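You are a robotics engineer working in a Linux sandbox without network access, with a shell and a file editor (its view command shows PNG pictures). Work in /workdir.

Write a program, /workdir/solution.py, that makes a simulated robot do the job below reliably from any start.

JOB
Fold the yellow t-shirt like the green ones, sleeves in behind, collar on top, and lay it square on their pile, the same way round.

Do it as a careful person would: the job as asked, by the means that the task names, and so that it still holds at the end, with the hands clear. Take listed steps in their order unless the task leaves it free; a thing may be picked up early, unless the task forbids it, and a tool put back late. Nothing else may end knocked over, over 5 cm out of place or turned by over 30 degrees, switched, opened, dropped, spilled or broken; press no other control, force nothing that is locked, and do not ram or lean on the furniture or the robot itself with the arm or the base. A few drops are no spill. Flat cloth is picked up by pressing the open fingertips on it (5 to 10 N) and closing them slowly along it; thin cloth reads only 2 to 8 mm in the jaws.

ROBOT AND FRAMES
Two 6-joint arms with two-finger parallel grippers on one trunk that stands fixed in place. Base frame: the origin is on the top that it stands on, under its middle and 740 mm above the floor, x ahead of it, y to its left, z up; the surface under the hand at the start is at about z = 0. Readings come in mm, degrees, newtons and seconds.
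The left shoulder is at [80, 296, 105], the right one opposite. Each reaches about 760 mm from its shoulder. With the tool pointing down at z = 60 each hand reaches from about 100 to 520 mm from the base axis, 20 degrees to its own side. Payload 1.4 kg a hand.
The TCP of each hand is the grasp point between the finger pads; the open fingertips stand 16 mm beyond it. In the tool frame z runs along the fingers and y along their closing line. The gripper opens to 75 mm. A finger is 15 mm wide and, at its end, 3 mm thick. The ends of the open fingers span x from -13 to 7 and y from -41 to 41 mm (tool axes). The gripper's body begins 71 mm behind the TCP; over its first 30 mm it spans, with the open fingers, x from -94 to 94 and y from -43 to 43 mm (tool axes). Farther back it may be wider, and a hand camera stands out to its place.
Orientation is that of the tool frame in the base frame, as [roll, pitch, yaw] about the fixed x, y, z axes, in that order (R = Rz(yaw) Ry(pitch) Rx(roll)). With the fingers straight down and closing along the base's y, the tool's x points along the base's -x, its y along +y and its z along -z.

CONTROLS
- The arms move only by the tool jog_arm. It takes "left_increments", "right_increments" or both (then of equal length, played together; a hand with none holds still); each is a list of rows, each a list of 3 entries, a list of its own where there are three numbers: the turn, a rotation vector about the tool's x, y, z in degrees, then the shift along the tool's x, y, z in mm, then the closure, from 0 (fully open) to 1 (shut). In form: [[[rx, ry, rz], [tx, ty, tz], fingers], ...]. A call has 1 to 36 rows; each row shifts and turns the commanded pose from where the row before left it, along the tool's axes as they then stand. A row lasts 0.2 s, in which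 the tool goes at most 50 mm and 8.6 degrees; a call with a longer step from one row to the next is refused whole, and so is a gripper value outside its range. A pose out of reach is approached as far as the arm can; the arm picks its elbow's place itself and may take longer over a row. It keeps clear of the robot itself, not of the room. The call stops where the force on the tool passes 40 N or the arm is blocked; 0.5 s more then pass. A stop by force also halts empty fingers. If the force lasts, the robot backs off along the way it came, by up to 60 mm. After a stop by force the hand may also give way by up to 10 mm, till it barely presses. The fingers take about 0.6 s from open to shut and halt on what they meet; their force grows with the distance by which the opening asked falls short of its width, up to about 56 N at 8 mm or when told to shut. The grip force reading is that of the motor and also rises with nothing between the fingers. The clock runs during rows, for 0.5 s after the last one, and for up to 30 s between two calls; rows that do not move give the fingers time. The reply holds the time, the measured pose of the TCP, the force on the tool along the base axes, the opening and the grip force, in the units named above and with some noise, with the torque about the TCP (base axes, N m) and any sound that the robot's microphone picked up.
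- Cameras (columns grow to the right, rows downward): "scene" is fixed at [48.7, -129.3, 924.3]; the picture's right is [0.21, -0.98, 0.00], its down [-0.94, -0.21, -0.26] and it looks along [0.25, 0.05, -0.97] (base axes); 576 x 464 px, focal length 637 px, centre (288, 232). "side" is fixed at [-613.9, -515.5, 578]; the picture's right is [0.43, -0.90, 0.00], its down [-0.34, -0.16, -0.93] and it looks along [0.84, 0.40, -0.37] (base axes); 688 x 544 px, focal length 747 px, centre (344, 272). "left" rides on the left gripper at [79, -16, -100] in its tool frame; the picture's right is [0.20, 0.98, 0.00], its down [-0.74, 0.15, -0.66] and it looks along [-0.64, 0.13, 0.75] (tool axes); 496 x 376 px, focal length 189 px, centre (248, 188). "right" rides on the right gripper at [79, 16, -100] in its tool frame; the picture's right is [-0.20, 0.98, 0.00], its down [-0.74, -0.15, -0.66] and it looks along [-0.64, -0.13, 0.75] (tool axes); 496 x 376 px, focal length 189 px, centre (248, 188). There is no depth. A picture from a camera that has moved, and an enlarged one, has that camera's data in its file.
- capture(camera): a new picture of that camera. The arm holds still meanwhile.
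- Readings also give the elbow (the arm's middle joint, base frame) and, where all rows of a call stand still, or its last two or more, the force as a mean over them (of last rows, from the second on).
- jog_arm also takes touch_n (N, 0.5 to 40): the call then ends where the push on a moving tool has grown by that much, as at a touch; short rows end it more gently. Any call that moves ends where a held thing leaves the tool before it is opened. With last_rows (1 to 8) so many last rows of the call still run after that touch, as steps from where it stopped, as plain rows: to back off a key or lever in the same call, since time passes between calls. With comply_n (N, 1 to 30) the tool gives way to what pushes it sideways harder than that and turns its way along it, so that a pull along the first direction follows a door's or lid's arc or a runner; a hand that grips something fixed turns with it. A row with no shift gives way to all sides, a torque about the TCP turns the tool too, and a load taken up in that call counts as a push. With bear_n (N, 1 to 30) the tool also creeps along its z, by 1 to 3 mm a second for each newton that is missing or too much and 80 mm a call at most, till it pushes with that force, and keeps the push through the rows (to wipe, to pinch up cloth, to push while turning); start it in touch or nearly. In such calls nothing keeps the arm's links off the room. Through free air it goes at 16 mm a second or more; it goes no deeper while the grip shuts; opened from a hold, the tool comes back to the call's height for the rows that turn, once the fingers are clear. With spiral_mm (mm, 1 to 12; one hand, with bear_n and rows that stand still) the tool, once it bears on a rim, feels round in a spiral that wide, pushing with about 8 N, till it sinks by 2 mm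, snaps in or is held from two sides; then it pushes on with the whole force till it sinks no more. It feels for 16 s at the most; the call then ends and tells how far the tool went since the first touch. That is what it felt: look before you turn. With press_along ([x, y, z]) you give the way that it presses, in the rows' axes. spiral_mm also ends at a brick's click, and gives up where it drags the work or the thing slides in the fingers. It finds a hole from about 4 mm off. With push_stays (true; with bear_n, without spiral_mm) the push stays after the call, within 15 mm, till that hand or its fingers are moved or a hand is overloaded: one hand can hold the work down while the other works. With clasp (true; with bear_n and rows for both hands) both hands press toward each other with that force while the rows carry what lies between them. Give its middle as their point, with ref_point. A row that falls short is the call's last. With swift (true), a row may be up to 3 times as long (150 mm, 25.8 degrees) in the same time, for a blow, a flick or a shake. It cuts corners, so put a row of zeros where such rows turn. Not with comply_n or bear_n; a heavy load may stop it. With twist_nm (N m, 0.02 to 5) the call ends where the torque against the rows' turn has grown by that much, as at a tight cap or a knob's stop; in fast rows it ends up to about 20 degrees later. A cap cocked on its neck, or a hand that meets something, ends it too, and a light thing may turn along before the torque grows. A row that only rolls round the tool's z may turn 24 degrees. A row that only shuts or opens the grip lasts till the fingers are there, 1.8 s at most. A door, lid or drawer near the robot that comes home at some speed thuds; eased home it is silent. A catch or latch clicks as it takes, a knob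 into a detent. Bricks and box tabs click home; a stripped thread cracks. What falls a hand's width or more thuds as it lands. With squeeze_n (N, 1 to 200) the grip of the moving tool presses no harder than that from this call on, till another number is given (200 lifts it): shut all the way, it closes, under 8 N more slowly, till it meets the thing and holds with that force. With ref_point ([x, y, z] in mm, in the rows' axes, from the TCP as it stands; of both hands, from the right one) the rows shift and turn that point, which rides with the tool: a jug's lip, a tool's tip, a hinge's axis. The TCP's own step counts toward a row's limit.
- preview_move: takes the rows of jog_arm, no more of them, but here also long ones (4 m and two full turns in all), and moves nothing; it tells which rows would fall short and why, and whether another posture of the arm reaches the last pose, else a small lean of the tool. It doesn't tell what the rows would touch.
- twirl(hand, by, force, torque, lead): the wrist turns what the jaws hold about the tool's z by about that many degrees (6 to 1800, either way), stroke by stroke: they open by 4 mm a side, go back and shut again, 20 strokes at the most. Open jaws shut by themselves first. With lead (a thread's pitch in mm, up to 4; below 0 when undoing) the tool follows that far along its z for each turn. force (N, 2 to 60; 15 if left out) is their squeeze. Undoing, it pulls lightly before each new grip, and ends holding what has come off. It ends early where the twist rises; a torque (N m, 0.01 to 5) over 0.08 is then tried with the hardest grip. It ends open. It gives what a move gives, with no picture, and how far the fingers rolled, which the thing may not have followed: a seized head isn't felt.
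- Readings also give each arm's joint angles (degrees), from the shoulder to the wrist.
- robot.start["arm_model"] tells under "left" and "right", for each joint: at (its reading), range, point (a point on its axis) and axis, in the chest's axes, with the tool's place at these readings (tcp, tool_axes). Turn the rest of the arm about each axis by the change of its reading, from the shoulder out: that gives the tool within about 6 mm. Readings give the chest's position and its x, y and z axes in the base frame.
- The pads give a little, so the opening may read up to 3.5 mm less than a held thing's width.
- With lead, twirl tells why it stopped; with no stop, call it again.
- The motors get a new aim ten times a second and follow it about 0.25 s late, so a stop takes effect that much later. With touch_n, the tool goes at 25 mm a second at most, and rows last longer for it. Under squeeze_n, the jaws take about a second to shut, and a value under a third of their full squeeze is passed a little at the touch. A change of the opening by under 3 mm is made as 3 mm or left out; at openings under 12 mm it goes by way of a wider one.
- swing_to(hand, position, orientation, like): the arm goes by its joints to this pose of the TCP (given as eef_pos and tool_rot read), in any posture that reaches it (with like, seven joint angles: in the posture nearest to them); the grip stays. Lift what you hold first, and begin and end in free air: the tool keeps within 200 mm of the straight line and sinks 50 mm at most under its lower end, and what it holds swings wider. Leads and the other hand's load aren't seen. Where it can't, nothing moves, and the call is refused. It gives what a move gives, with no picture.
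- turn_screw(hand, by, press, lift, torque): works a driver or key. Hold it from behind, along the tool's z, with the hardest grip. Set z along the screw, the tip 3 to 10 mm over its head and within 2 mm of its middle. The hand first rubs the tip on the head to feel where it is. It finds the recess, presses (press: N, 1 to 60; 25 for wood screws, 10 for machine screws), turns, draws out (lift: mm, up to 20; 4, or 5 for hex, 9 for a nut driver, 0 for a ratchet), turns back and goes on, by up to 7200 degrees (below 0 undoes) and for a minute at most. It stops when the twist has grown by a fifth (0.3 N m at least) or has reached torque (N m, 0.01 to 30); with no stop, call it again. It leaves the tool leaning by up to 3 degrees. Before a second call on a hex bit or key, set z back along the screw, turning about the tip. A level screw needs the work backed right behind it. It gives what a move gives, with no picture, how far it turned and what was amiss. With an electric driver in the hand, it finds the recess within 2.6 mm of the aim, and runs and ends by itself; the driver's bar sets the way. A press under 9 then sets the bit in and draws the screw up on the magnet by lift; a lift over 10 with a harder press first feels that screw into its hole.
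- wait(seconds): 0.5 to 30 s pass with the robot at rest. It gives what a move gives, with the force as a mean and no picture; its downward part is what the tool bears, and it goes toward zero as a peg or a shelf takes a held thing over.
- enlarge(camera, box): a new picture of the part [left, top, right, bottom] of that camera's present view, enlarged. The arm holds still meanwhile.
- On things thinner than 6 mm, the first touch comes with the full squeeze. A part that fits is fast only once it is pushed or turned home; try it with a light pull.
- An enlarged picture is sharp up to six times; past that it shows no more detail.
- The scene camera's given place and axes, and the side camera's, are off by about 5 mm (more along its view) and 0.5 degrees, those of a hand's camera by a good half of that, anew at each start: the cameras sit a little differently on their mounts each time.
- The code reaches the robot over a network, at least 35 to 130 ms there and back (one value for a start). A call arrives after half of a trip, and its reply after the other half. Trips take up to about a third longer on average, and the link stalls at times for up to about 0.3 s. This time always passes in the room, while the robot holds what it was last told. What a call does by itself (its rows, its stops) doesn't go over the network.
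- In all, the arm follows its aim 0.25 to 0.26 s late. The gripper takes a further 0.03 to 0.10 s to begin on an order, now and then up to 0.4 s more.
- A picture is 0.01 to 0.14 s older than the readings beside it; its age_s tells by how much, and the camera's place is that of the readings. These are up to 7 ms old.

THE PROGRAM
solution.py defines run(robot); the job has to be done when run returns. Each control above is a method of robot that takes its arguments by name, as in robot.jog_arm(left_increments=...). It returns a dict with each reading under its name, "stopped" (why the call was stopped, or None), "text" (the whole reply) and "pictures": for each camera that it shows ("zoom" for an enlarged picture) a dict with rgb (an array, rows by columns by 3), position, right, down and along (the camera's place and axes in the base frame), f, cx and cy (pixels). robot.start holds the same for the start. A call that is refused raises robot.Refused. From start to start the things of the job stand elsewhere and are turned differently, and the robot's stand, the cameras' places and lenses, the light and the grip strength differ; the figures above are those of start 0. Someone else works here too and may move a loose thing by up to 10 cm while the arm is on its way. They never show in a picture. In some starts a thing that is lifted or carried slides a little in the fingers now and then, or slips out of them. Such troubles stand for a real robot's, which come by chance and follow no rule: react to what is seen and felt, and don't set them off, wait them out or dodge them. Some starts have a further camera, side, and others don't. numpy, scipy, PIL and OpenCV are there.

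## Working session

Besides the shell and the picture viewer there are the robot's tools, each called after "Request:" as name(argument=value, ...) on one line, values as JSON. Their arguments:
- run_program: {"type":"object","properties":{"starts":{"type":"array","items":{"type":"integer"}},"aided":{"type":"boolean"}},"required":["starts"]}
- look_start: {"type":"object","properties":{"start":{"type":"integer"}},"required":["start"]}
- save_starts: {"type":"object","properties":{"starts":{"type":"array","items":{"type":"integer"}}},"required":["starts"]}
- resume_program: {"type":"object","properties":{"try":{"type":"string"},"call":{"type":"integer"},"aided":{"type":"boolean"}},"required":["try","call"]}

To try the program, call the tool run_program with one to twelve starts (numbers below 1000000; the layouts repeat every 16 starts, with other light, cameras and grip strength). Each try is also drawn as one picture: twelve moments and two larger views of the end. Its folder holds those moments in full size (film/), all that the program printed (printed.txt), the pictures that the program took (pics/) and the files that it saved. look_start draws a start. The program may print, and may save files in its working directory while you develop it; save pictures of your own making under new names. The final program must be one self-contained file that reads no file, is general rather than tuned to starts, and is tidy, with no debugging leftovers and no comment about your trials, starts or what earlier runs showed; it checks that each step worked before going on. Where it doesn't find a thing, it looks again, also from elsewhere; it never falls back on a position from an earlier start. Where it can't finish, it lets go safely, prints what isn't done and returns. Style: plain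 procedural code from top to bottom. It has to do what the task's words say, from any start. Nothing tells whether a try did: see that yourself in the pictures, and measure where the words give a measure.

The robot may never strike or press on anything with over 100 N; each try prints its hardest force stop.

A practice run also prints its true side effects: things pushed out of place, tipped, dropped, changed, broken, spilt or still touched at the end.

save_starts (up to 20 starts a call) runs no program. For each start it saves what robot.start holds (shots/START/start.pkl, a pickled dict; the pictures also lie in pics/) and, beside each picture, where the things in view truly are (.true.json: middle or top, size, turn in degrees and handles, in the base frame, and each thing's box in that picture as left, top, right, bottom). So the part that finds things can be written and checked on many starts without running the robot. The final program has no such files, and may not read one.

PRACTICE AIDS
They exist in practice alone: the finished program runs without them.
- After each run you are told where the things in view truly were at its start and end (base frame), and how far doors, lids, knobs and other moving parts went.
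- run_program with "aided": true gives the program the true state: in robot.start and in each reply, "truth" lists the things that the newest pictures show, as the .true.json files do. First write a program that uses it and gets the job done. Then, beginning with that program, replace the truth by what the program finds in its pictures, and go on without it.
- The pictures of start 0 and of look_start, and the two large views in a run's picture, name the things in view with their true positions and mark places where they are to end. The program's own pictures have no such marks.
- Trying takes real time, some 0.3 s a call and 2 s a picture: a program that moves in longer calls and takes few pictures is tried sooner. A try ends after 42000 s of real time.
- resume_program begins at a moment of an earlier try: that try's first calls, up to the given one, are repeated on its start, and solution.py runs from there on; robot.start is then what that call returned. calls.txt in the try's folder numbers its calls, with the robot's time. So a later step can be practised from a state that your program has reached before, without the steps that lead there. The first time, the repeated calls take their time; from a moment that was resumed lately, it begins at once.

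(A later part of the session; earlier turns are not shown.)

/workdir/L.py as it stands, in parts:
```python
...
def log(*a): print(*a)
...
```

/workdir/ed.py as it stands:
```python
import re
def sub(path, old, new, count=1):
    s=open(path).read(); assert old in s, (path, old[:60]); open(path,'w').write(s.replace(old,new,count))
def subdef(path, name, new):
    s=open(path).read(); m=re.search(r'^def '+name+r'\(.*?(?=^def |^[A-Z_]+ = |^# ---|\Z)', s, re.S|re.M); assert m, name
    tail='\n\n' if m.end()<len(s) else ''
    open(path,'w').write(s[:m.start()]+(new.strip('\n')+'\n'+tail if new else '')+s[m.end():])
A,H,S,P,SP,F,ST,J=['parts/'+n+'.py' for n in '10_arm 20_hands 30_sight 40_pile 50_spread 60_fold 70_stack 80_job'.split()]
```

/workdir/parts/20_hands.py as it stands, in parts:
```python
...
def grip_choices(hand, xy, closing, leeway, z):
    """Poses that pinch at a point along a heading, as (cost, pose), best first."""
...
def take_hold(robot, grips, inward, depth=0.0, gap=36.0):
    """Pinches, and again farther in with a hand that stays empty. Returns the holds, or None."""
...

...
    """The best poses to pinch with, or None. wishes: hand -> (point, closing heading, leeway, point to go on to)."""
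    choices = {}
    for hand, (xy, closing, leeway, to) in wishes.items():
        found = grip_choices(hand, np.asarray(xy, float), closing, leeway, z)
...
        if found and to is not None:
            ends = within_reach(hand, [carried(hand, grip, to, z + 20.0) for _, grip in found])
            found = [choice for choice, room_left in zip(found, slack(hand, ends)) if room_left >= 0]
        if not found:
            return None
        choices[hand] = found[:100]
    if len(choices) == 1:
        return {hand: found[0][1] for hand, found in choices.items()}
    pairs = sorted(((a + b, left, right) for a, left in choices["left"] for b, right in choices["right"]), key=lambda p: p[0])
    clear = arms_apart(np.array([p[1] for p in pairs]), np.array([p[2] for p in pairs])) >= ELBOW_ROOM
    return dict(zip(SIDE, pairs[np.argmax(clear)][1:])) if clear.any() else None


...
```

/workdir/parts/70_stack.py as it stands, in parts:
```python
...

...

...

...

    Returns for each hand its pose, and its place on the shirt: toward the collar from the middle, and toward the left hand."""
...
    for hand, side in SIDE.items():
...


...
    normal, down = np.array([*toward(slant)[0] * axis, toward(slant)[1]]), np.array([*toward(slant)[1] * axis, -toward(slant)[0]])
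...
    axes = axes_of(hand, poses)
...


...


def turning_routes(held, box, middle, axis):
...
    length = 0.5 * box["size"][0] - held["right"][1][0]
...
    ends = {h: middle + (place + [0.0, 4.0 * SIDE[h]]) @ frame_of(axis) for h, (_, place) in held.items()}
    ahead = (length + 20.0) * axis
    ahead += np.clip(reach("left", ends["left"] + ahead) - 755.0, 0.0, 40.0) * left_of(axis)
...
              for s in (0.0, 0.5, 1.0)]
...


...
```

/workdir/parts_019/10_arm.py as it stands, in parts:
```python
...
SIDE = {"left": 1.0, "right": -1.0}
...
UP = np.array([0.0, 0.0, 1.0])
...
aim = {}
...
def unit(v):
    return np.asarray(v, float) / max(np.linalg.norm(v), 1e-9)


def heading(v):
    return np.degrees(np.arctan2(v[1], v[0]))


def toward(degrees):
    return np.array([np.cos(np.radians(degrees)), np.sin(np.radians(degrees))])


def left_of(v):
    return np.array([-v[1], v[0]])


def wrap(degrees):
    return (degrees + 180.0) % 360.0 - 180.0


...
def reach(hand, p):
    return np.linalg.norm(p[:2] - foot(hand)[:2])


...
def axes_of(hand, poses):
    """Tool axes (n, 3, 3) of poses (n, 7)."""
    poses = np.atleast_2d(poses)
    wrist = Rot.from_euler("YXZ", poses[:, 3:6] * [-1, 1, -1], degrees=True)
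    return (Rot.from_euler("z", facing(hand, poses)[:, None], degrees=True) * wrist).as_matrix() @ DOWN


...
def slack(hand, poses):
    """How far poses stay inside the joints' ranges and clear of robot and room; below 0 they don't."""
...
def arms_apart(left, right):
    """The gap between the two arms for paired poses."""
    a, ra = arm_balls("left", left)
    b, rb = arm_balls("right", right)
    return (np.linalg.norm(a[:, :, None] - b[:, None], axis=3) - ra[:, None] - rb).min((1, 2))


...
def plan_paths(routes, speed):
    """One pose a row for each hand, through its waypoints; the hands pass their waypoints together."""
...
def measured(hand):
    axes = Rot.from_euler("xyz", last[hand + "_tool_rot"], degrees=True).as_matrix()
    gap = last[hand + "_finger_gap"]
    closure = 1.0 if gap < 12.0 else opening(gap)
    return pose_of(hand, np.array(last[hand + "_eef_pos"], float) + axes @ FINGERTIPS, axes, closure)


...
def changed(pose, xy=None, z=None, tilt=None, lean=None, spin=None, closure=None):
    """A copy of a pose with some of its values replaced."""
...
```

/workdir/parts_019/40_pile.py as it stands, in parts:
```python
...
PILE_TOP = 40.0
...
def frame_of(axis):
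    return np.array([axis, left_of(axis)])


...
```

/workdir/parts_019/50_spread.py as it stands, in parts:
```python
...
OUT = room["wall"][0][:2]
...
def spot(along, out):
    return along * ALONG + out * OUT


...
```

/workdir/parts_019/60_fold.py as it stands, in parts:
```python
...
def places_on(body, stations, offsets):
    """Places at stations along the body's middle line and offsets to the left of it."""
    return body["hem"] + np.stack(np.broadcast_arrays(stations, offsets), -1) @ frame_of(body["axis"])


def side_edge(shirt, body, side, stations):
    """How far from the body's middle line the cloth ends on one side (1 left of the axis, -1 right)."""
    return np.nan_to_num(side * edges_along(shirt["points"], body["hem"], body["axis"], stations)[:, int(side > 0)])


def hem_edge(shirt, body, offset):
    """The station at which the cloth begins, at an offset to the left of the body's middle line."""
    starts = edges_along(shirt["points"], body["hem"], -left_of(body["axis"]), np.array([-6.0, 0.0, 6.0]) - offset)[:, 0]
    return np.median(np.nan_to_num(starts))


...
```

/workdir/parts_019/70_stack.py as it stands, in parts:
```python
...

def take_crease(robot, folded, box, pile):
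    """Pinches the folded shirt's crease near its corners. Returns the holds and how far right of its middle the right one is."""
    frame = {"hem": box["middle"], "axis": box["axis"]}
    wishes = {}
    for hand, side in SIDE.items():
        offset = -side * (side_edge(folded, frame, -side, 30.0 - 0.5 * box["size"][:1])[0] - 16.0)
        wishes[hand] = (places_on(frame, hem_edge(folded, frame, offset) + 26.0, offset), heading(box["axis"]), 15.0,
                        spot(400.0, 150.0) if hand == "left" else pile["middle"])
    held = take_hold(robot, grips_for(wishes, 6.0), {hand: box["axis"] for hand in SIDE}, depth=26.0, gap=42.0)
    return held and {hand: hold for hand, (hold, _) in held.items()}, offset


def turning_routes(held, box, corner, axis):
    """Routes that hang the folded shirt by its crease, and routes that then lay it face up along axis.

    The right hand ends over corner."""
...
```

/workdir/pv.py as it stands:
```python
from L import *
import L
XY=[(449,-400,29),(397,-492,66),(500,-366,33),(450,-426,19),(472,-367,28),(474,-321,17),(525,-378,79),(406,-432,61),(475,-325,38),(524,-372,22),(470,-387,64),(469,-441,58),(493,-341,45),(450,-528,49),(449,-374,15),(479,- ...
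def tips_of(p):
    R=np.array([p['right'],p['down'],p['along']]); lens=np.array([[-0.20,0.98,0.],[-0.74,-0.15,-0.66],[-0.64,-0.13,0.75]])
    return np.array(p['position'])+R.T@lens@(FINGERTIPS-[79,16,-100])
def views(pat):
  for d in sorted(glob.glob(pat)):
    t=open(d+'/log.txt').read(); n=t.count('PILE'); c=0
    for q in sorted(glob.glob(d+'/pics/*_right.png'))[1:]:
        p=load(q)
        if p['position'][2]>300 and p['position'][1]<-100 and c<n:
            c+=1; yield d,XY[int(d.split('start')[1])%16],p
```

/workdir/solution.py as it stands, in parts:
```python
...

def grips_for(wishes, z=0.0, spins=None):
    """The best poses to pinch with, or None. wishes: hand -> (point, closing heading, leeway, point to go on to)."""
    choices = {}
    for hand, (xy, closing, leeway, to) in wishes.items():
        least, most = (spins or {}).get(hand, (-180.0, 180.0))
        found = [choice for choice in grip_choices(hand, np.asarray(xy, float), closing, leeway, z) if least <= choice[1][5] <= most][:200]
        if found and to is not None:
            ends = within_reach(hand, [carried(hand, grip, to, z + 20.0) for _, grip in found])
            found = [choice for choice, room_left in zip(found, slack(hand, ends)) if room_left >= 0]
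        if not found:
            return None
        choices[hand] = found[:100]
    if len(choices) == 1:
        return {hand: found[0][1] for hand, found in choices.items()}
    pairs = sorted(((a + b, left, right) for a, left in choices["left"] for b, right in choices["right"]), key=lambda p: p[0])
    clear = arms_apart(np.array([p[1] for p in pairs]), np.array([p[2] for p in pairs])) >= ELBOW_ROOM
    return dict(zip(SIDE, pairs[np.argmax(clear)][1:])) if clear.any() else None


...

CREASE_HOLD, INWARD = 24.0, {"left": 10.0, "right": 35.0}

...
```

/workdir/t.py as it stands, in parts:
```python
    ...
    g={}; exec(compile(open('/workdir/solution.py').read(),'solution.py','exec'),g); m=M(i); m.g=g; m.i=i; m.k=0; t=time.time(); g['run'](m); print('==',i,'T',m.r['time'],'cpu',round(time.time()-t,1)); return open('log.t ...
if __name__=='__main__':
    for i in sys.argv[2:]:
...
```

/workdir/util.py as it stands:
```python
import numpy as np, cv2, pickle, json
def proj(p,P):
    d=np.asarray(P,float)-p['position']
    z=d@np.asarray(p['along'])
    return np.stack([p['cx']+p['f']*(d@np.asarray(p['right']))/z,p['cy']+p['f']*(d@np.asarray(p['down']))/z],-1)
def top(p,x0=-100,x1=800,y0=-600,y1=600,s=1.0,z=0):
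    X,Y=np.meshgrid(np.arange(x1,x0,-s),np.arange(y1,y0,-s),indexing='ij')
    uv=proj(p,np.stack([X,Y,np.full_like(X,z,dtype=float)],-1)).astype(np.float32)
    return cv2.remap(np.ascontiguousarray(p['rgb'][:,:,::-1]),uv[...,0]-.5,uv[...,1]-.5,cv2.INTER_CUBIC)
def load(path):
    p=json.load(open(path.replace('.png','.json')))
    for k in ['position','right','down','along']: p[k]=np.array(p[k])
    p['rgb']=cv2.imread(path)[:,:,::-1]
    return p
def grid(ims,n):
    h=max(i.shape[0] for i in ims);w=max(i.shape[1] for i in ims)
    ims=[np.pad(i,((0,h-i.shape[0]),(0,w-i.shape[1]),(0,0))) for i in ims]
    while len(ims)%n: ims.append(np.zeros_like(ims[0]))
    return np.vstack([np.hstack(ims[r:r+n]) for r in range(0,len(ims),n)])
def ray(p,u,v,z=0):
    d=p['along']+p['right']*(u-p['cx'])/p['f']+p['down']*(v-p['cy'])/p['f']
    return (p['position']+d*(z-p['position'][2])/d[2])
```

View /workdir/v/a.png

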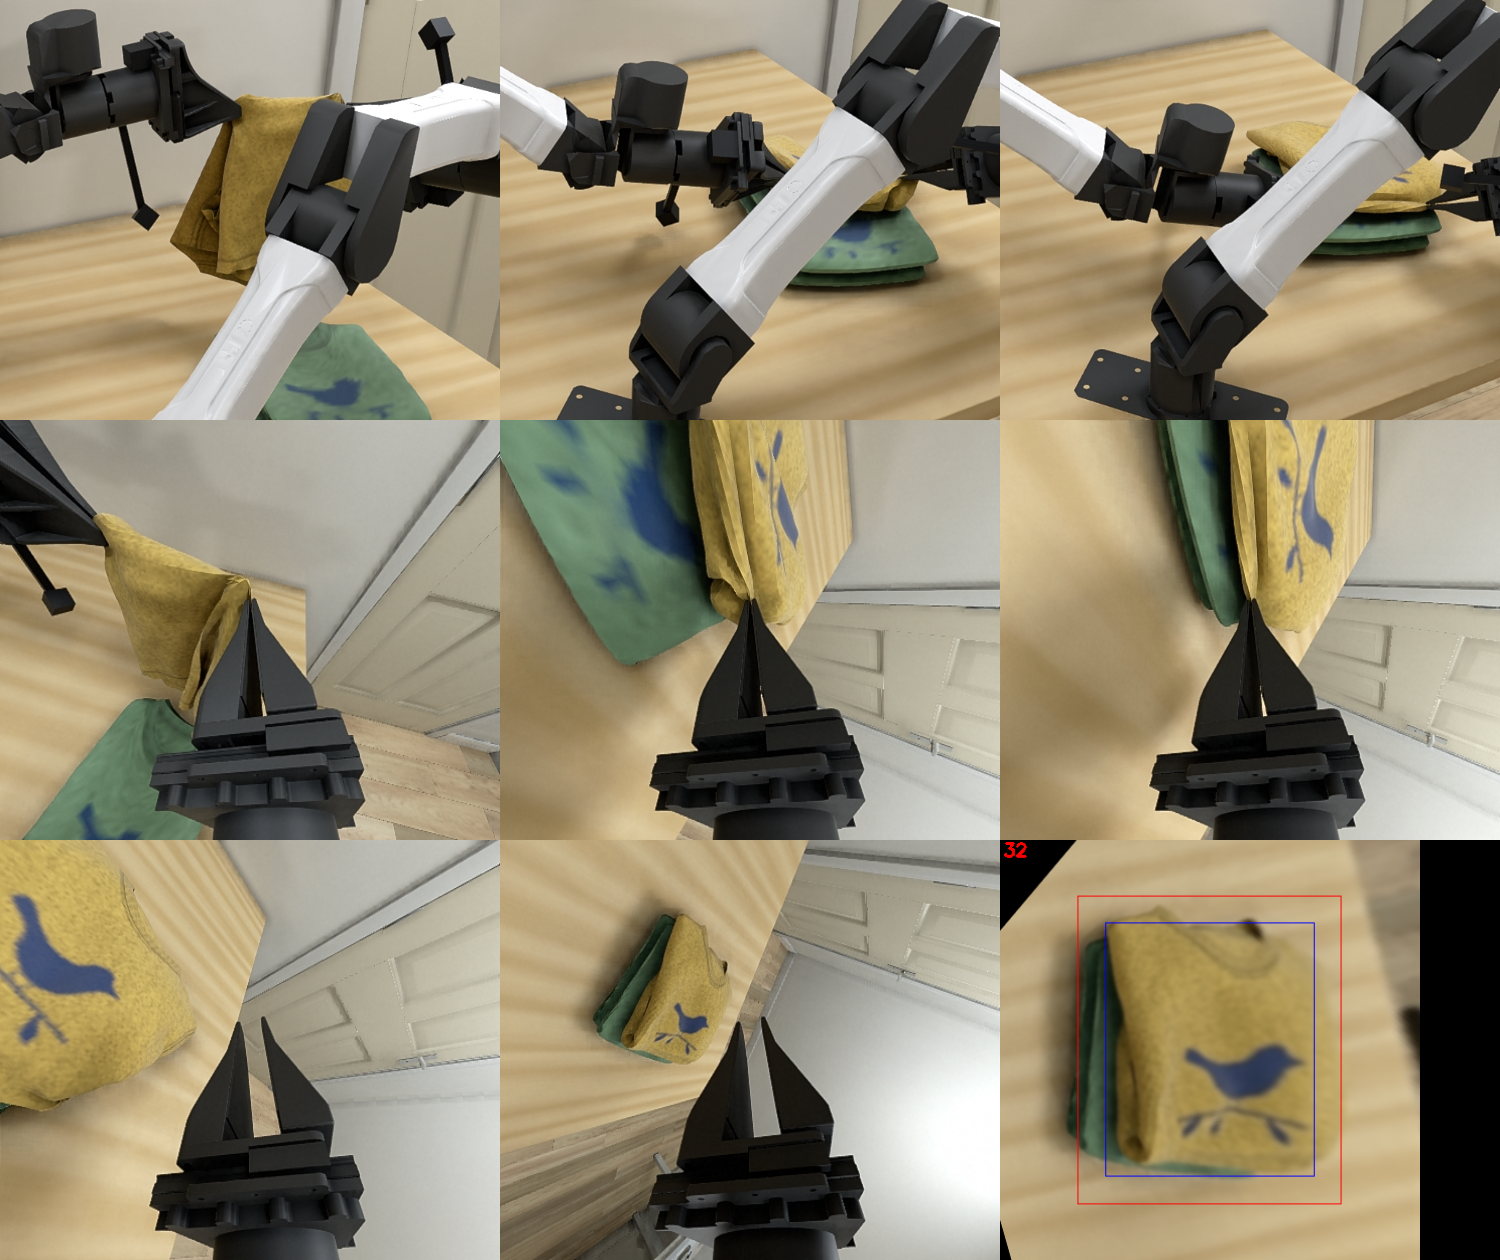

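```bash
cd /workdir && cat L.py | head -30 && python - <<'E'
from ed import *
subdef(ST,'take_crease','''def take_crease(robot, folded, box):
    """Pinches both side edges of the folded shirt next to its crease.

    Returns for each hand its pose, and its place on the shirt: toward the collar from the middle, and toward the left hand."""
    frame, across = {"hem": box["middle"], "axis": box["axis"]}, left_of(box["axis"])
    wishes, starts = {}, {}
    for hand, side in SIDE.items():
        offset = -side * (side_edge(folded, frame, -side, 30.0 - 0.5 * box["size"][:1])[0] - CREASE_HOLD)
        starts[hand] = hem_edge(folded, frame, offset)
        wishes[hand] = (places_on(frame, starts[hand] + 16.0, offset), heading(across), 0.0, None)
    grips = grips_for(wishes, 6.0, cameras=box["axis"])
    held = take_hold(robot, grips, {hand: side * across for hand, side in SIDE.items()}, depth=CREASE_HOLD, gap=CREASE_HOLD + 16.0)
    log("  holds", starts, held and [(d, ((measured(h)[:2] - box["middle"]) @ frame_of(box["axis"]).T).round()) for h, (_, d) in held.items()])  # DEV
    return held and {h: (pose, np.array([starts[h] + 10.0, (box["middle"] - measured(h)[:2]) @ across])) for h, (pose, _) in held.items()}
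''')
subdef(ST,'holding','''def side_holds(hand, point, axis, slant, before):
    """Poses that hold the side edge of cloth which hangs slanted toward axis, with their costs, best first."""
    normal, down = np.array([*toward(slant)[0] * axis, toward(slant)[1]]), np.array([*toward(slant)[1] * axis, -toward(slant)[0]])
    inward = np.array([*-SIDE[hand] * left_of(axis), 0.0])
    wish = unit(down + TUCK * toward(slant)[0] * inward)
    poses = np.array([[*point, tilt, lean, roll, 1.0] for tilt in np.arange(-60.0, 121.0, 5.0) for lean in np.arange(-65.0, 66.0, 5.0)
                      for roll in (-40.0, -20.0, 0.0, 20.0, 40.0)])
    axes = axes_of(hand, poses * [1, 1, 1, 1, 1, 0, 1])
    poses[:, 5] = before[5] + wrap(poses[:, 5] + np.degrees(np.arctan2(axes[:, :, 1] @ wish, axes[:, :, 0] @ wish)) - before[5])
    axes = axes_of(hand, poses)
    off, bend = axes[:, :, 0] - wish, np.arctan2(-axes[:, :, 2] @ normal, axes[:, :, 2] @ inward) - 0.3 * toward(slant)[1]
    cost = 0.5 * (off ** 2).sum(1) + 4.0 * (off @ inward) ** 2 + 0.25 * bend ** 2 + 0.04 * (np.radians(poses - before)[:, 3:6] ** 2).sum(1)
    cost -= np.minimum(slack(hand, poses) - 1.0, 0.0)
    best = np.argsort(cost)[:240:4]
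    return poses[best], cost[best]


def hold_pair(points, axis, slant, before):
    """The poses of both hands that hold the cloth best at points (hand -> point) and keep the arms apart."""
    (left, a), (right, b) = (side_holds(hand, points[hand], axis, slant, before[hand]) for hand in SIDE)
    i, j = np.indices((len(a), len(b))).reshape(2, -1)
    best = np.argmin(a[i] + b[j] - 0.1 * np.minimum(arms_apart(left[i], right[j]) - 28.0, 0.0))
    return {"left": left[i[best]], "right": right[j[best]]}
''')
subdef(ST,'turning_routes','''def turning_routes(held, box, middle, axis):
    """Routes that hang the folded shirt by its crease, and then lay it face up with this middle and axis."""
    length = 0.5 * box["size"][0] - held["right"][1][0]
    turn, low, high = wrap(heading(axis) - heading(-box["axis"])), PILE_TOP + 34.0, PILE_TOP + length + 20.0
    starts = {h: hold[:2] for h, (hold, _) in held.items()}
    ends = {h: middle + (place + [0.0, 4.0 * SIDE[h]]) @ frame_of(axis) for h, (_, place) in held.items()}
    ahead = (length + 20.0) * axis
    ahead += np.clip(reach("left", ends["left"] + ahead) - 755.0, 0.0, 40.0) * left_of(axis)
    steps = [({h: starts[h] + 50.0 * box["axis"] for h in SIDE}, 140.0, -box["axis"], -35.0)]
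    steps += [({h: (1.0 - s) * (starts[h] + 70.0 * box["axis"]) + s * (ends[h] + ahead) for h in SIDE}, high, toward(heading(axis) - (1.0 - s) * turn), 0.0)
              for s in (0.0, 0.5, 1.0)]
    steps += [({h: ends[h] + share * ahead for h in SIDE}, low + rise * (high - low), axis, slant)
              for share, rise, slant in ((0.55, 0.5, 20.0), (0.25, 0.16, 45.0), (0.0, 0.0, 75.0))]
    pairs = [{h: changed(hold, z=22.0) for h, (hold, _) in held.items()}]
    for places, z, way, slant in steps:
        pairs.append(hold_pair({h: [*xy, z] for h, xy in places.items()}, way, slant, pairs[-1]))
    return {h: np.array([pair[h] for pair in pairs]) for h in SIDE}
''')
sub(ST,'CREASE_HOLD, INWARD = 24.0, {"left": 10.0, "right": 35.0}','CREASE_HOLD, TUCK = 24.0, 0.25')
sub(H,'def grips_for(wishes, z=0.0, spins=None):','def grips_for(wishes, z=0.0, cameras=(0.0, 0.0)):')
sub(H,'''        least, most = (spins or {}).get(hand, (-180.0, 180.0))
        found = [choice for choice in grip_choices(hand, np.asarray(xy, float), closing, leeway, z) if least <= choice[1][5] <= most][:200]
''','''        found = grip_choices(hand, np.asarray(xy, float), closing, leeway, z)
        found = [choice for choice in found[:400] if axes_of(hand, choice[1])[0, :2, 0] @ cameras >= 0.0][:200]
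''')
E
cat > tp.py <<'E'
from L import *
from pv import XY
import sys,time
def plan(k,way,diag=1.0):
    box={"middle":spot(213.,115.),"axis":-OUT,"size":np.array([222.,180.])}
    fr={"hem":box["middle"],"axis":box["axis"]}
    g=grips_for({h:(places_on(fr,-95.,-s*64.),heading(left_of(box["axis"])),0.,None) for h,s in SIDE.items()},6.,cameras=box["axis"])
    held={h:(changed(g[h],closure=1),np.array([-100.,66.*s])) for h,s in SIDE.items()}
    ax=toward(XY[k][2]); mid=np.array(XY[k][:2])+way*unit([100,66*diag])@frame_of(ax)
    r=turning_routes(held,box,mid,ax); return r,ax
def rep(k,way,diag=1.0,v=True):
    r,ax=plan(k,way,diag)
    for h in SIDE: aim[h]=r[h][0]
    p=plan_paths({h:list(r[h][1:]) for h in SIDE},200.)
    print(k,'way',way,'reach',round(reach('left',r['left'][-1])),'slack',[slack(h,r[h]).min().round() for h in SIDE],'apart',arms_apart(r['left'],r['right']).round().astype(int).tolist(),'path',[slack(h,p[h]).min().round() for h in SIDE],arms_apart(p['left'],p['right']).min().round(),len(p['left']))
    if v:
        for h in SIDE:
            A=axes_of(h,r[h]); inw=np.array([*-SIDE[h]*left_of(ax),0])
            print('   ',h[0],str(r[h][:,3:6].round().astype(int).tolist()).replace(', ',','),'twist',np.degrees(np.arcsin(A[4:,:,0]@inw)).round().astype(int).tolist(),'z.in',(A[4:,:,2]@inw).round(1).tolist())
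if __name__=='__main__':
    for k in map(int,sys.argv[1:]):
        ax=toward(XY[k][2])
        way=next(w for w in range(0,300,15) if reach('left',np.array(XY[k][:2])+(w*unit([100,66])+[-100,70])@frame_of(ax))<772)
        rep(k,way)
E
python tp.py 0 1 2 3 5 6 7 10 11 13 14 15 2>&1 | sed 's/np.float64//g'
```

```text
import glob,re,pickle,json,numpy as np,cv2
from util import load,grid,top
exec(''.join(open(f).read() for f in sorted(glob.glob('/workdir/parts/[0-7]*.py'))))
def log(*a): print(*a)
def start(i): return pickle.load(open(f'/workdir/shots/{i}/start.pkl','rb'))
def zooms(run): return sorted(glob.glob(f'/workdir/runs/{run}/pics/*zoom.png'))
0 way 0 reach 738 slack [(2.0), (1.0)] apart [37, 100, 100, 105, 112, 109, 112, 63] path [(2.0), (-1.0)] 53.0 59
    l [[7,31,-94],[85,40,-40],[105,20,5],[105,5,1],[105,-10,-3],[100,-15,19],[90,-10,46],[75,0,75]] twist [15, 14, 9, 4] z.in [1.0, 1.0, 1.0, 1.0]
    r [[0,0,-4],[65,60,14],[100,45,18],[100,50,21],[110,60,31],[100,55,19],[45,65,-28],[-5,5,117]] twist [16, 11, 9, 2] z.in [0.4, 0.1, 0.3, 0.1]
1 way 120 reach 767 slack [(2.0), (2.0)] apart [37, 100, 100, 104, 88, 30, 40, 29] path [(2.0), (-1.0)] 8.0 55
    l [[7,31,-94],[85,40,-40],[105,20,5],[105,25,7],[105,30,9],[100,30,27],[80,-5,17],[85,-5,82]] twist [13, 13, 7, 53] z.in [1.0, 1.0, 0.6, 0.6]
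    r [[0,0,-4],[65,60,14],[100,45,18],[75,55,1],[60,60,-12],[70,60,2],[5,-35,78],[5,-10,80]] twist [15, 22, 11, 4] z.in [-0.0, -0.3, -0.1, -0.1]
2 way 0 reach 734 slack [(2.0), (2.0)] apart [37, 100, 100, 105, 112, 112, 112, 96] path [(2.0), (-1.0)] 53.0 59
    l [[7,31,-94],[85,40,-40],[105,20,5],[105,5,0],[105,-10,-3],[100,-15,19],[90,-10,46],[75,0,75]] twist [15, 14, 9, 3] z.in [1.0, 1.0, 1.0, 1.0]
    r [[0,0,-4],[65,60,14],[100,45,18],[100,55,21],[110,65,31],[100,60,17],[55,65,-18],[0,10,120]] twist [15, 9, 10, 2] z.in [0.5, 0.3, 0.3, 0.1]
3 way 0 reach 744 slack [(2.0), (1.0)] apart [37, 100, 100, 102, 112, 112, 112, 89] path [(2.0), (-1.0)] 53.0 58
    l [[7,31,-94],[85,40,-40],[105,20,5],[105,0,-1],[105,-15,-5],[100,-25,18],[90,-20,46],[75,-10,77]] twist [15, 13, 9, 4] z.in [1.0, 1.0, 1.0, 1.0]
    r [[0,0,-4],[65,60,14],[100,45,18],[100,50,20],[110,60,30],[95,55,12],[65,65,-10],[-5,30,111]] twist [15, 9, 8, 8] z.in [0.5, 0.3, 0.3, 0.4]
5 way 0 reach 655 slack [(2.0), (1.0)] apart [37, 100, 100, 102, 112, 112, 112, 112] path [(2.0), (-1.0)] 53.0 61
    l [[7,31,-94],[85,40,-40],[105,20,5],[105,-5,-2],[105,-25,-7],[105,-25,14],[90,-30,46],[80,-15,78]] twist [14, 15, 11, 3] z.in [1.0, 1.0, 1.0, 1.0]
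    r [[0,0,-4],[65,60,14],[100,45,18],[100,55,20],[110,60,28],[75,60,7],[65,65,-8],[-5,35,132]] twist [15, 13, 6, 4] z.in [0.6, 0.6, 0.6, 0.5]
6 way 90 reach 761 slack [(1.0), (2.0)] apart [37, 100, 100, 100, 99, 78, 29, 69] path [(1.0), (-1.0)] -31.0 49
    l [[7,31,-94],[85,40,-40],[105,20,5],[105,25,7],[105,35,9],[100,30,27],[85,30,43],[85,0,63]] twist [12, 14, 11, 43] z.in [1.0, 1.0, 0.9, 0.6]
    r [[0,0,-4],[65,60,14],[100,45,18],[100,55,22],[110,60,32],[100,60,27],[30,-30,63],[10,-15,82]] twist [13, 16, 13, 4] z.in [-0.1, -0.3, -0.5, -0.2]
7 way 60 reach 762 slack [(2.0), (1.0)] apart [37, 100, 100, 105, 106, 55, 29, 29] path [(2.0), (-1.0)] 21.0 54
    l [[7,31,-94],[85,40,-40],[105,20,5],[105,20,6],[105,25,7],[100,25,26],[75,0,41],[85,0,67]] twist [14, 12, 15, 37] z.in [1.0, 1.0, 0.7, 0.7]
    r [[0,0,-4],[65,60,14],[100,45,18],[75,55,1],[60,60,-12],[65,65,-6],[5,-35,82],[0,5,86]] twist [14, 18, 12, 4] z.in [0.1, -0.1, -0.2, 0.0]
10 way 45 reach 762 slack [(2.0), (1.0)] apart [37, 100, 100, 104, 105, 95, 33, 58] path [(2.0), (-1.0)] 22.0 53
    l [[7,31,-94],[85,40,-40],[105,20,5],[105,20,5],[105,25,6],[100,20,25],[85,10,44],[85,0,68]] twist [14, 13, 16, 36] z.in [1.0, 1.0, 0.9, 0.8]
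    r [[0,0,-4],[65,60,14],[100,45,18],[100,55,21],[105,60,27],[65,65,-7],[10,-35,82],[5,-15,90]] twist [14, 17, 12, 4] z.in [0.0, -0.0, -0.3, -0.1]
11 way 90 reach 758 slack [(2.0), (1.0)] apart [37, 100, 100, 105, 109, 105, 29, 44] path [(2.0), (-1.0)] 27.0 54
    l [[7,31,-94],[85,40,-40],[105,20,5],[105,15,4],[105,20,5],[100,15,24],[90,15,46],[85,5,71]] twist [14, 13, 12, 27] z.in [1.0, 1.0, 1.0, 0.9]
    r [[0,0,-4],[65,60,14],[100,45,18],[100,55,21],[110,60,32],[65,65,-8],[10,-35,85],[0,-10,95]] twist [15, 14, 13, 4] z.in [0.1, 0.0, -0.3, -0.0]
13 way 150 reach 766 slack [(2.0), (1.0)] apart [37, 100, 100, 106, 112, 108, 44, 74] path [(2.0), (-1.0)] 31.0 55
    l [[7,31,-94],[85,40,-40],[105,20,5],[105,15,3],[105,10,2],[100,5,23],[90,10,46],[85,-5,71]] twist [15, 14, 9, 28] z.in [1.0, 1.0, 1.0, 0.8]
    r [[0,0,-4],[65,60,14],[100,45,18],[100,55,21],[110,60,31],[65,65,-10],[10,-35,88],[0,-10,100]] twist [15, 12, 14, 4] z.in [0.2, 0.1, -0.3, -0.0]
14 way 0 reach 689 slack [(2.0), (2.0)] apart [37, 100, 100, 101, 112, 112, 112, 112] path [(2.0), (-1.0)] 53.0 60
    l [[7,31,-94],[85,40,-40],[105,20,5],[105,-5,-2],[105,-15,-7],[100,-30,17],[90,-25,46],[80,-15,77]] twist [15, 12, 8, 4] z.in [1.0, 1.0, 1.0, 1.0]
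    r [[0,0,-4],[65,60,14],[100,45,18],[100,50,20],[110,60,29],[65,65,-3],[60,65,-8],[-5,35,125]] twist [15, 10, 10, 3] z.in [0.6, 0.6, 0.5, 0.5]
15 way 0 reach 758 slack [(2.0), (1.0)] apart [37, 100, 100, 106, 112, 108, 51, 56] path [(2.0), (-1.0)] 32.0 56
    l [[7,31,-94],[85,40,-40],[105,20,5],[105,15,3],[105,10,2],[100,5,23],[90,10,46],[85,5,72]] twist [15, 14, 9, 19] z.in [1.0, 1.0, 1.0, 0.9]
    r [[0,0,-4],[65,60,14],[100,45,18],[100,55,21],[110,60,31],[65,65,-10],[10,-35,89],[0,-5,102]] twist [15, 11, 14, 4] z.in [0.2, 0.1, -0.4, -0.0]
```

```bash
cd /workdir && for d in runs/019_start* runs/020* runs/021*; do echo $d; grep -B14 -A3 "  hung" $d/log.txt | grep -E "edge|pinch|hung|turned|laid" | sed 's/e\[[^]]*\]//g' | cut -c1-130; done 2>/dev/null | head -120
```

```text
runs/019_start32
runs/019_start33
runs/019_start34
runs/019_start35
runs/019_start36
runs/019_start37
runs/019_start38
runs/019_start39
runs/019_start40
runs/019_start41
runs/019_start42
runs/019_start43
runs/020_start32
runs/021_start32
  edge left 3.5 [276.  52.  12.]
  edge right 16.5 [359. -42.  13.]
  edge left 11.5 [268.  47.  11.]
  pinch 141.8 l [258,24,11,34,3,-4]  gap 7.1 r [348,-50,10,4,23,91]  gap 7.8
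  hung 146.8 l [525,-261,254,84,0,0]  gap 6.8 r [596,-372,250,47,13,51]  gap 7.1
  turned 149.2 l [388,-343,122,68,-1,49]  gap 6.5 r [462,-460,113,10,14,39]  gap 7.1
```

```bash
cd /workdir && for d in runs/019_start* runs/020*; do echo $d $(awk '/BOX/{f=1} f' $d/log.txt | grep -E "edge|pinch|laid|tow " | sed -E 's/ e\[[^]]*\]//g; s/\[ *-?[0-9]+\. +-?[0-9]+\. +([0-9]+)\.\]/z\1/; s/edge //' | tr '\n' ';' | cut -c1-330); done 2>/dev/null
```

```text
runs/019_start32 left 1.5 z12; right 10.5 z11; pinch 134.0 l [279,40,11,34,2,-2] gap 2.8 r [357,-43,9,3,22,91] gap 6.5; tow [-67. -25.] z92; tow [-1. -2.] z76; tow [-0. -3.] z66;
runs/019_start33 left -5.5 z14; right 12.5 z14; left 4.5 z13; right 8.5 z13; pinch 146.0 l [296,59,13,36,-1,7] gap 1.5 r [352,-17,10,8,33,99] gap 3.0; tow [-56. -27.] z95; tow [-4. 3.] z84; tow [2. 7.] z68;
runs/019_start34 left -3.5 z11; right 1.5 z9; left None z9; pinch 128.1 l [270,48,9,22,0,1] gap 2.4 r [359,-43,6,4,27,93] gap 7.6; tow [-65. -35.] z93; tow [ 0. -4.] z74; tow [ 0. -3.] z64;
runs/019_start35 left 2.5 z10; right 4.5 z19; pinch 136.2 l [292,62,7,6,1,1] gap 7.4 r [379,-53,17,0,45,86] gap 2.9; tow [-38. -23.] z97; tow [-1. -3.] z89; tow [ 0. -3.] z79;
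runs/019_start36
runs/019_start37
runs/019_start38 left -6.5 z10; right 7.5 z8; left 2.5 z9; pinch 153.9 l [271,50,8,17,1,0] gap 1.7 r [358,-50,5,1,34,90] gap 6.9; tow [-64. -61.] z94; tow [-7. 0.] z79; tow [ 0. 10.] z79;
runs/019_start39 left -1.5 z7; right 7.5 z10; pinch 125.5 l [272,67,7,17,1,-1] gap 3.6 r [352,-35,5,2,33,90] gap 3.6; tow [-59. -25.] z94; tow [-5. -5.] z87; tow [0. 7.] z77;
runs/019_start40 left 5.5 z15; right -20.5 z30; right 32.5 z31; right 2.5 z31; pinch 137.9 l [457,191,15,43,-17,20] gap 2.0 r [496,137,33,48,12,10] gap 1.7; left -8.5 z10; right 9.5 z8; left -1.5 z8; pinch 161.3 l [304,45,8,16,-3,19] gap 3.9 r [383,-55,6,10,33,105] gap 6.2; tow [-71. -36.] z90; tow [-0. -8.] z84; tow [ 2. -7.] z68;
runs/019_start41
runs/019_start42 left 8.5 z10; right None z10; pinch 124.2 l [263,59,8,11,2,-5] gap 8.0 r [357,-41,7,1,40,87] gap 3.0; tow [-53. -41.] z93; tow [-4. -0.] z79; tow [-2. 2.] z63;
runs/019_start43 left 5.5 z12; right 10.5 z10; pinch 153.9 l [278,54,10,23,1,-1] gap 8.2 r [355,-25,9,4,33,92] gap 5.1; tow [-54. -38.] z97; tow [-7. -1.] z86; tow [2. 7.] z77;
runs/020_start32
```

```bash
cd /workdir && python - <<'E'
from ed import *
subdef(ST,'take_crease','''def take_crease(robot, folded, box, pile):
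    """Pinches the folded shirt at the corners of its crease: the left hand takes the side's edge, the right hand the crease.

    Returns for each hand its pose, and its place on the shirt: toward the collar from the middle, and toward the left hand."""
    axis, across = box["axis"], left_of(box["axis"])
    frame = {"hem": box["middle"], "axis": axis}
    left_edge, right_edge = (side * side_edge(folded, frame, side, 30.0 - 0.5 * box["size"][:1])[0] for side in (-1.0, 1.0))
    starts = {"left": hem_edge(folded, frame, left_edge + 25.0), "right": hem_edge(folded, frame, right_edge - 13.0)}
    depths = {"left": 25.0, "right": 30.0}
    wishes = {"left": (places_on(frame, starts["left"] + 15.0, left_edge + depths["left"]), heading(across), 0.0, None),
              "right": (places_on(frame, starts["right"] + depths["right"], right_edge - 13.0), heading(axis), 0.0, pile["middle"])}
    held = take_hold(robot, grips_for(wishes, 6.0, cameras=axis), {"left": across, "right": axis}, depths, gap=45.0, least=2.5)
    log("  holds", left_edge, right_edge, starts, held and [(d, ((measured(h)[:2] - box["middle"]) @ frame_of(axis).T).round()) for h, (_, d) in held.items()])  # DEV
    return held and {h: (pose, np.array([starts[h] + 8.0, (box["middle"] - measured(h)[:2]) @ across])) for h, (pose, _) in held.items()}
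''')
subdef(ST,'side_holds','''def holds_at(hand, point, axis, slant, inward):
    """Poses that hold cloth which hangs slanted toward axis, the fingers turned toward the other hand by inward; and their costs."""
    poses = np.array([[*point, tilt, lean, 0.0, 1.0] for tilt in np.arange(-40.0, 121.0, 4.0) for lean in np.arange(-64.0, 65.0, 4.0)])
    normal, down = np.array([*toward(slant)[0] * axis, toward(slant)[1]]), np.array([*toward(slant)[1] * axis, -toward(slant)[0]])
    wish = toward(inward) @ [down, [*-SIDE[hand] * left_of(axis), 0.0]] - 0.25 * abs(toward(slant)[1]) * UP
    axes = axes_of(hand, poses)
    poses[:, 5] = np.degrees(np.arctan2(-axes[:, :, 0] @ normal, axes[:, :, 1] @ normal))
    off = axes[:, :, 2] - unit(wish)
    cost = (off ** 2).sum(1) - 0.7 * (off @ normal) ** 2 - 3.0 * np.minimum(slack(hand, poses) - 1.0, 0.0)
    best = np.argsort(cost)[np.arange(24) ** 2]
    return poses[best], cost[best]
''')
subdef(ST,'hold_pair','''def best_pair(left, right):
    """Of poses with costs for the left hand and for the right, the best two that keep the arms apart."""
    i, j = np.indices((len(left[0]), len(right[0]))).reshape(2, -1)
    best = np.argmin(left[1][i] + right[1][j] - 0.1 * np.minimum(arms_apart(left[0][i], right[0][j]) - 30.0, 0.0))
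    return {"left": left[0][i[best]], "right": right[0][j[best]]}
''')
subdef(ST,'turning_routes','''def turning_routes(held, box, middle, axis):
    """Routes that hang the folded shirt by its crease, and then lay it face up with this middle and axis."""
    length = 0.5 * box["size"][0] - held["right"][1][0]
    turn, low, high = wrap(heading(axis) - heading(-box["axis"])), PILE_TOP + 36.0, PILE_TOP + length + 20.0
    starts = {h: hold[:2] + 60.0 * box["axis"] for h, (hold, _) in held.items()}
    ends = {h: middle + (place + [0.0, 4.0 * SIDE[h]]) @ frame_of(axis) for h, (_, place) in held.items()}
    pinched = {"left": 90.0, "right": -np.degrees(np.arcsin(axes_of("right", held["right"][0])[0, :2, 2] @ left_of(box["axis"])))}
    ahead = (length + 20.0) * axis
    ahead += np.clip(reach("left", ends["left"] + ahead) - 755.0, 0.0, 40.0) * left_of(axis)
    steps = [(starts, 140.0, -box["axis"], -30.0, 0.0)]
    steps += [({h: (1.0 - s) * starts[h] + s * (ends[h] + ahead) for h in SIDE}, high, toward(heading(axis) - (1.0 - s) * turn), 0.0, 1.0)
              for s in (0.0, 0.5, 1.0)]
    steps += [({h: ends[h] + share * ahead for h in SIDE}, low + rise * (high - low), axis, slant, tuck)
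              for share, rise, slant, tuck in ((0.55, 0.5, 20.0, 1.0), (0.25, 0.16, 45.0, 0.6), (0.0, 0.0, 65.0, 0.0))]
    pairs = [{h: changed(hold, z=22.0) for h, (hold, _) in held.items()}]
    for places, z, way, slant, tuck in steps:
        pairs.append(best_pair(*(holds_at(h, [*places[h], z], way, slant, pinched[h] + tuck * TUCK[h]) for h in SIDE)))
    return {h: [pair[h] for pair in pairs] for h in SIDE}
''')
sub(ST,'CREASE_HOLD, TUCK = 24.0, 0.25','TUCK = {"left": 12.0, "right": 30.0}')
E
cat > tp.py <<'E'
from L import *
from pv import XY
import sys,time
def plan(k,way,diag=1.0):
    box={"middle":spot(213.,115.),"axis":-OUT,"size":np.array([222.,180.])}
    fr={"hem":box["middle"],"axis":box["axis"]}
    g=grips_for({"left":(places_on(fr,-95.,-64.),heading(left_of(box["axis"])),0.,None),"right":(places_on(fr,-80.,75.),heading(box["axis"]),0.,np.array(XY[k][:2]))},6.,cameras=box["axis"])
    held={h:(changed(g[h],closure=1),np.array([-103.,66.*s])) for h,s in SIDE.items()}
    ax=toward(XY[k][2]); mid=np.array(XY[k][:2])+way*unit([100,66*diag])@frame_of(ax)
    r=turning_routes(held,box,mid,ax); return {h:np.array(r[h]) for h in r},ax
def rep(k,way,diag=1.0,v=True):
    r,ax=plan(k,way,diag)
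    for h in SIDE: aim[h]=r[h][0]
    p=plan_paths({h:list(r[h][1:]) for h in SIDE},200.)
    print(k,'way',way,'reach',round(reach('left',r['left'][-1])),'slack',[slack(h,r[h]).min().round() for h in SIDE],'apart',arms_apart(r['left'],r['right']).round().astype(int).tolist(),'path',[slack(h,p[h]).min().round() for h in SIDE],arms_apart(p['left'],p['right']).min().round(),len(p['left']))
    if v:
        for h in SIDE:
            A=axes_of(h,r[h]); inw=np.array([*-SIDE[h]*left_of(ax),0])
            print('   ',h[0],str(r[h][:,3:6].round().astype(int).tolist()).replace(', ',','),'z.in',np.degrees(np.arcsin(A[4:,:,2]@inw)).round().astype(int).tolist())
if __name__=='__main__':
    diag=float(sys.argv[1])
    for k in map(int,sys.argv[2:]):
        ax=toward(XY[k][2])
        way=next(w for w in range(0,400,15) if reach('left',np.array(XY[k][:2])+(w*unit([100,66*diag])+[-103,70])@frame_of(ax))<772)
        rep(k,way,diag)
E
python tp.py 1 0 1 5 6 7 10 11 13 15 2>&1 | sed 's/np.float64//g';python tp.py 0 1 6 7 10 11 13 2>&1 | sed 's/np.float64//g'
```

```text
0 way 0 reach 738 slack [(2.0), (1.0)] apart [37, 99, 112, 111, 112, 112, 106, 52] path [(3.0), (2.0)] 39.0 39
    l [[12,-13,-101],[84,16,-32],[104,20,4],[100,0,0],[104,-12,-2],[96,-8,20],[84,-4,45],[76,8,62]] z.in [76, 82, 80, 76]
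    r [[-1,10,84],[4,8,89],[36,32,105],[36,40,85],[60,52,110],[32,48,59],[20,52,39],[24,52,34]] z.in [16, 14, 17, 9]
1 way 120 reach 769 slack [(1.0), (1.0)] apart [37, 99, 112, 108, 71, 30, 33, 32] path [(1.0), (2.0)] 27.0 38
    l [[12,-13,-101],[84,16,-32],[104,20,4],[104,28,6],[104,36,8],[84,20,17],[88,-4,57],[92,-4,75]] z.in [79, 66, 39, 36]
    r [[-1,10,84],[4,8,89],[36,32,105],[36,36,70],[44,44,37],[20,36,19],[8,36,8],[4,36,1]] z.in [-8, -8, -5, -7]
5 way 0 reach 654 slack [(2.0), (3.0)] apart [37, 99, 112, 109, 112, 112, 112, 94] path [(3.0), (2.0)] 39.0 39
    l [[12,-13,-101],[84,16,-32],[104,20,4],[104,-8,-2],[104,-28,-7],[96,-24,18],[84,-20,47],[76,-8,66]] z.in [78, 83, 82, 76]
    r [[-1,10,84],[4,8,89],[36,32,105],[36,40,96],[56,48,122],[28,44,75],[20,40,54],[44,36,63]] z.in [29, 28, 24, 8]
6 way 90 reach 764 slack [(1.0), (3.0)] apart [37, 99, 112, 104, 87, 39, 31, 52] path [(1.0), (3.0)] 33.0 44
    l [[12,-13,-101],[84,16,-32],[104,20,4],[104,28,6],[104,36,9],[100,40,27],[92,28,48],[84,0,73]] z.in [79, 81, 68, 37]
    r [[-1,10,84],[4,8,89],[36,32,105],[40,44,79],[76,60,40],[40,48,28],[28,44,23],[24,40,23]] z.in [-5, -15, -16, -19]
7 way 60 reach 764 slack [(2.0), (2.0)] apart [37, 99, 112, 109, 82, 31, 33, 32] path [(3.0), (2.0)] 29.0 40
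    l [[12,-13,-101],[84,16,-32],[104,20,4],[104,20,5],[104,28,6],[96,32,23],[76,4,45],[88,0,71]] z.in [78, 84, 52, 47]
    r [[-1,10,84],[4,8,89],[36,32,105],[40,44,83],[48,48,48],[28,48,30],[12,40,14],[8,44,8]] z.in [-3, -4, -4, -6]
10 way 45 reach 764 slack [(2.0), (3.0)] apart [37, 99, 112, 109, 75, 59, 38, 66] path [(3.0), (2.0)] 39.0 40
    l [[12,-13,-101],[84,16,-32],[104,20,4],[104,20,5],[104,24,6],[96,28,23],[84,20,43],[88,0,70]] z.in [77, 83, 72, 49]
    r [[-1,10,84],[4,8,89],[36,32,105],[40,44,82],[60,48,46],[32,44,32],[20,44,22],[20,52,20]] z.in [-7, -7, -6, -8]
11 way 90 reach 760 slack [(1.0), (1.0)] apart [37, 99, 112, 110, 89, 79, 34, 62] path [(1.0), (-1.0)] 37.0 38
    l [[12,-13,-101],[84,16,-32],[104,20,4],[104,16,4],[104,20,4],[96,20,23],[84,24,42],[88,4,68]] z.in [77, 81, 81, 59]
    r [[-1,10,84],[4,8,89],[36,32,105],[40,44,84],[64,52,67],[32,44,37],[24,52,28],[16,48,19]] z.in [-1, -4, -1, -4]
13 way 150 reach 768 slack [(1.0), (3.0)] apart [37, 99, 112, 111, 112, 92, 56, 77] path [(1.0), (3.0)] 39.0 40
    l [[12,-13,-101],[84,16,-32],[104,20,4],[104,12,3],[104,8,2],[96,12,22],[84,16,43],[88,-4,68]] z.in [76, 82, 81, 59]
    r [[-1,10,84],[4,8,89],[36,32,105],[40,44,85],[68,56,99],[36,48,45],[20,44,29],[16,48,21]] z.in [6, 1, 1, 0]
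15 way 0 reach 759 slack [(1.0), (1.0)] apart [37, 99, 112, 111, 112, 94, 66, 65] path [(1.0), (2.0)] 39.0 39
    l [[12,-13,-101],[84,16,-32],[104,20,4],[104,12,3],[104,8,2],[96,12,22],[84,16,43],[84,4,66]] z.in [76, 82, 81, 66]
    r [[-1,10,84],[4,8,89],[36,32,105],[40,44,86],[68,56,102],[36,48,46],[24,48,32],[16,48,22]] z.in [7, 1, 2, 1]
1 way 165 reach 767 slack [(2.0), (2.0)] apart [37, 99, 112, 108, 73, 49, 35, 68] path [(3.0), (2.0)] 37.0 41
    l [[12,-13,-101],[84,16,-32],[104,20,4],[104,20,5],[104,28,6],[96,32,23],[84,20,44],[88,-4,72]] z.in [78, 84, 70, 43]
    r [[-1,10,84],[4,8,89],[36,32,105],[40,44,81],[60,48,43],[32,44,31],[20,44,21],[24,56,23]] z.in [-8, -8, -7, -11]
6 way 120 reach 761 slack [(2.0), (1.0)] apart [37, 99, 112, 104, 71, 64, 51, 42] path [(2.0), (1.0)] 39.0 76
    l [[12,-13,-101],[84,16,-32],[104,20,4],[104,24,5],[104,32,7],[100,36,26],[84,28,42],[88,4,71]] z.in [78, 81, 73, 47]
    r [[-1,10,84],[4,8,89],[36,32,105],[40,44,80],[92,64,-84],[68,60,50],[60,60,50],[68,64,61]] z.in [0, -12, -17, -21]
7 way 75 reach 772 slack [(1.0), (2.0)] apart [37, 99, 112, 109, 76, 53, 32, 78] path [(1.0), (2.0)] 35.0 41
    l [[12,-13,-101],[84,16,-32],[104,20,4],[104,20,5],[104,24,6],[96,28,23],[80,16,42],[92,-12,74]] z.in [77, 83, 67, 38]
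    r [[-1,10,84],[4,8,89],[36,32,105],[40,44,82],[56,48,47],[32,48,33],[16,40,19],[12,44,13]] z.in [-6, -5, -5, -6]
10 way 60 reach 769 slack [(2.0), (2.0)] apart [37, 99, 112, 109, 104, 79, 43, 67] path [(2.0), (2.0)] 39.0 39
    l [[12,-13,-101],[84,16,-32],[104,20,4],[104,16,4],[104,24,5],[96,24,23],[88,24,45],[88,-4,71]] z.in [77, 82, 79, 47]
    r [[-1,10,84],[4,8,89],[36,32,105],[40,44,82],[76,60,96],[48,56,46],[28,44,29],[28,52,28]] z.in [2, -5, -9, -11]
11 way 135 reach 770 slack [(2.0), (2.0)] apart [37, 99, 112, 110, 87, 98, 73, 72] path [(2.0), (-2.0)] 39.0 42
    l [[12,-13,-101],[84,16,-32],[104,20,4],[104,12,3],[104,12,3],[96,16,22],[88,20,44],[88,-8,70]] z.in [76, 83, 84, 52]
    r [[-1,10,84],[4,8,89],[36,32,105],[40,44,85],[84,52,65],[72,64,79],[48,56,49],[36,52,38]] z.in [-1, 3, -5, -9]
13 way 390 reach 772 slack [(-0.0), (-9.0)] apart [37, 99, 112, 111, 33, 64, 74, 80] path [(-0.0), (-2.0)] 36.0 65
    l [[12,-13,-101],[84,16,-32],[104,20,4],[104,-4,-1],[104,-12,-3],[96,-8,20],[84,-4,45],[88,-12,66]] z.in [76, 83, 82, 72]
    r [[-1,10,84],[4,8,89],[36,32,105],[48,40,95],[112,8,-29],[84,32,61],[80,44,78],[72,48,74]] z.in [-28, -13, -5, -5]
```

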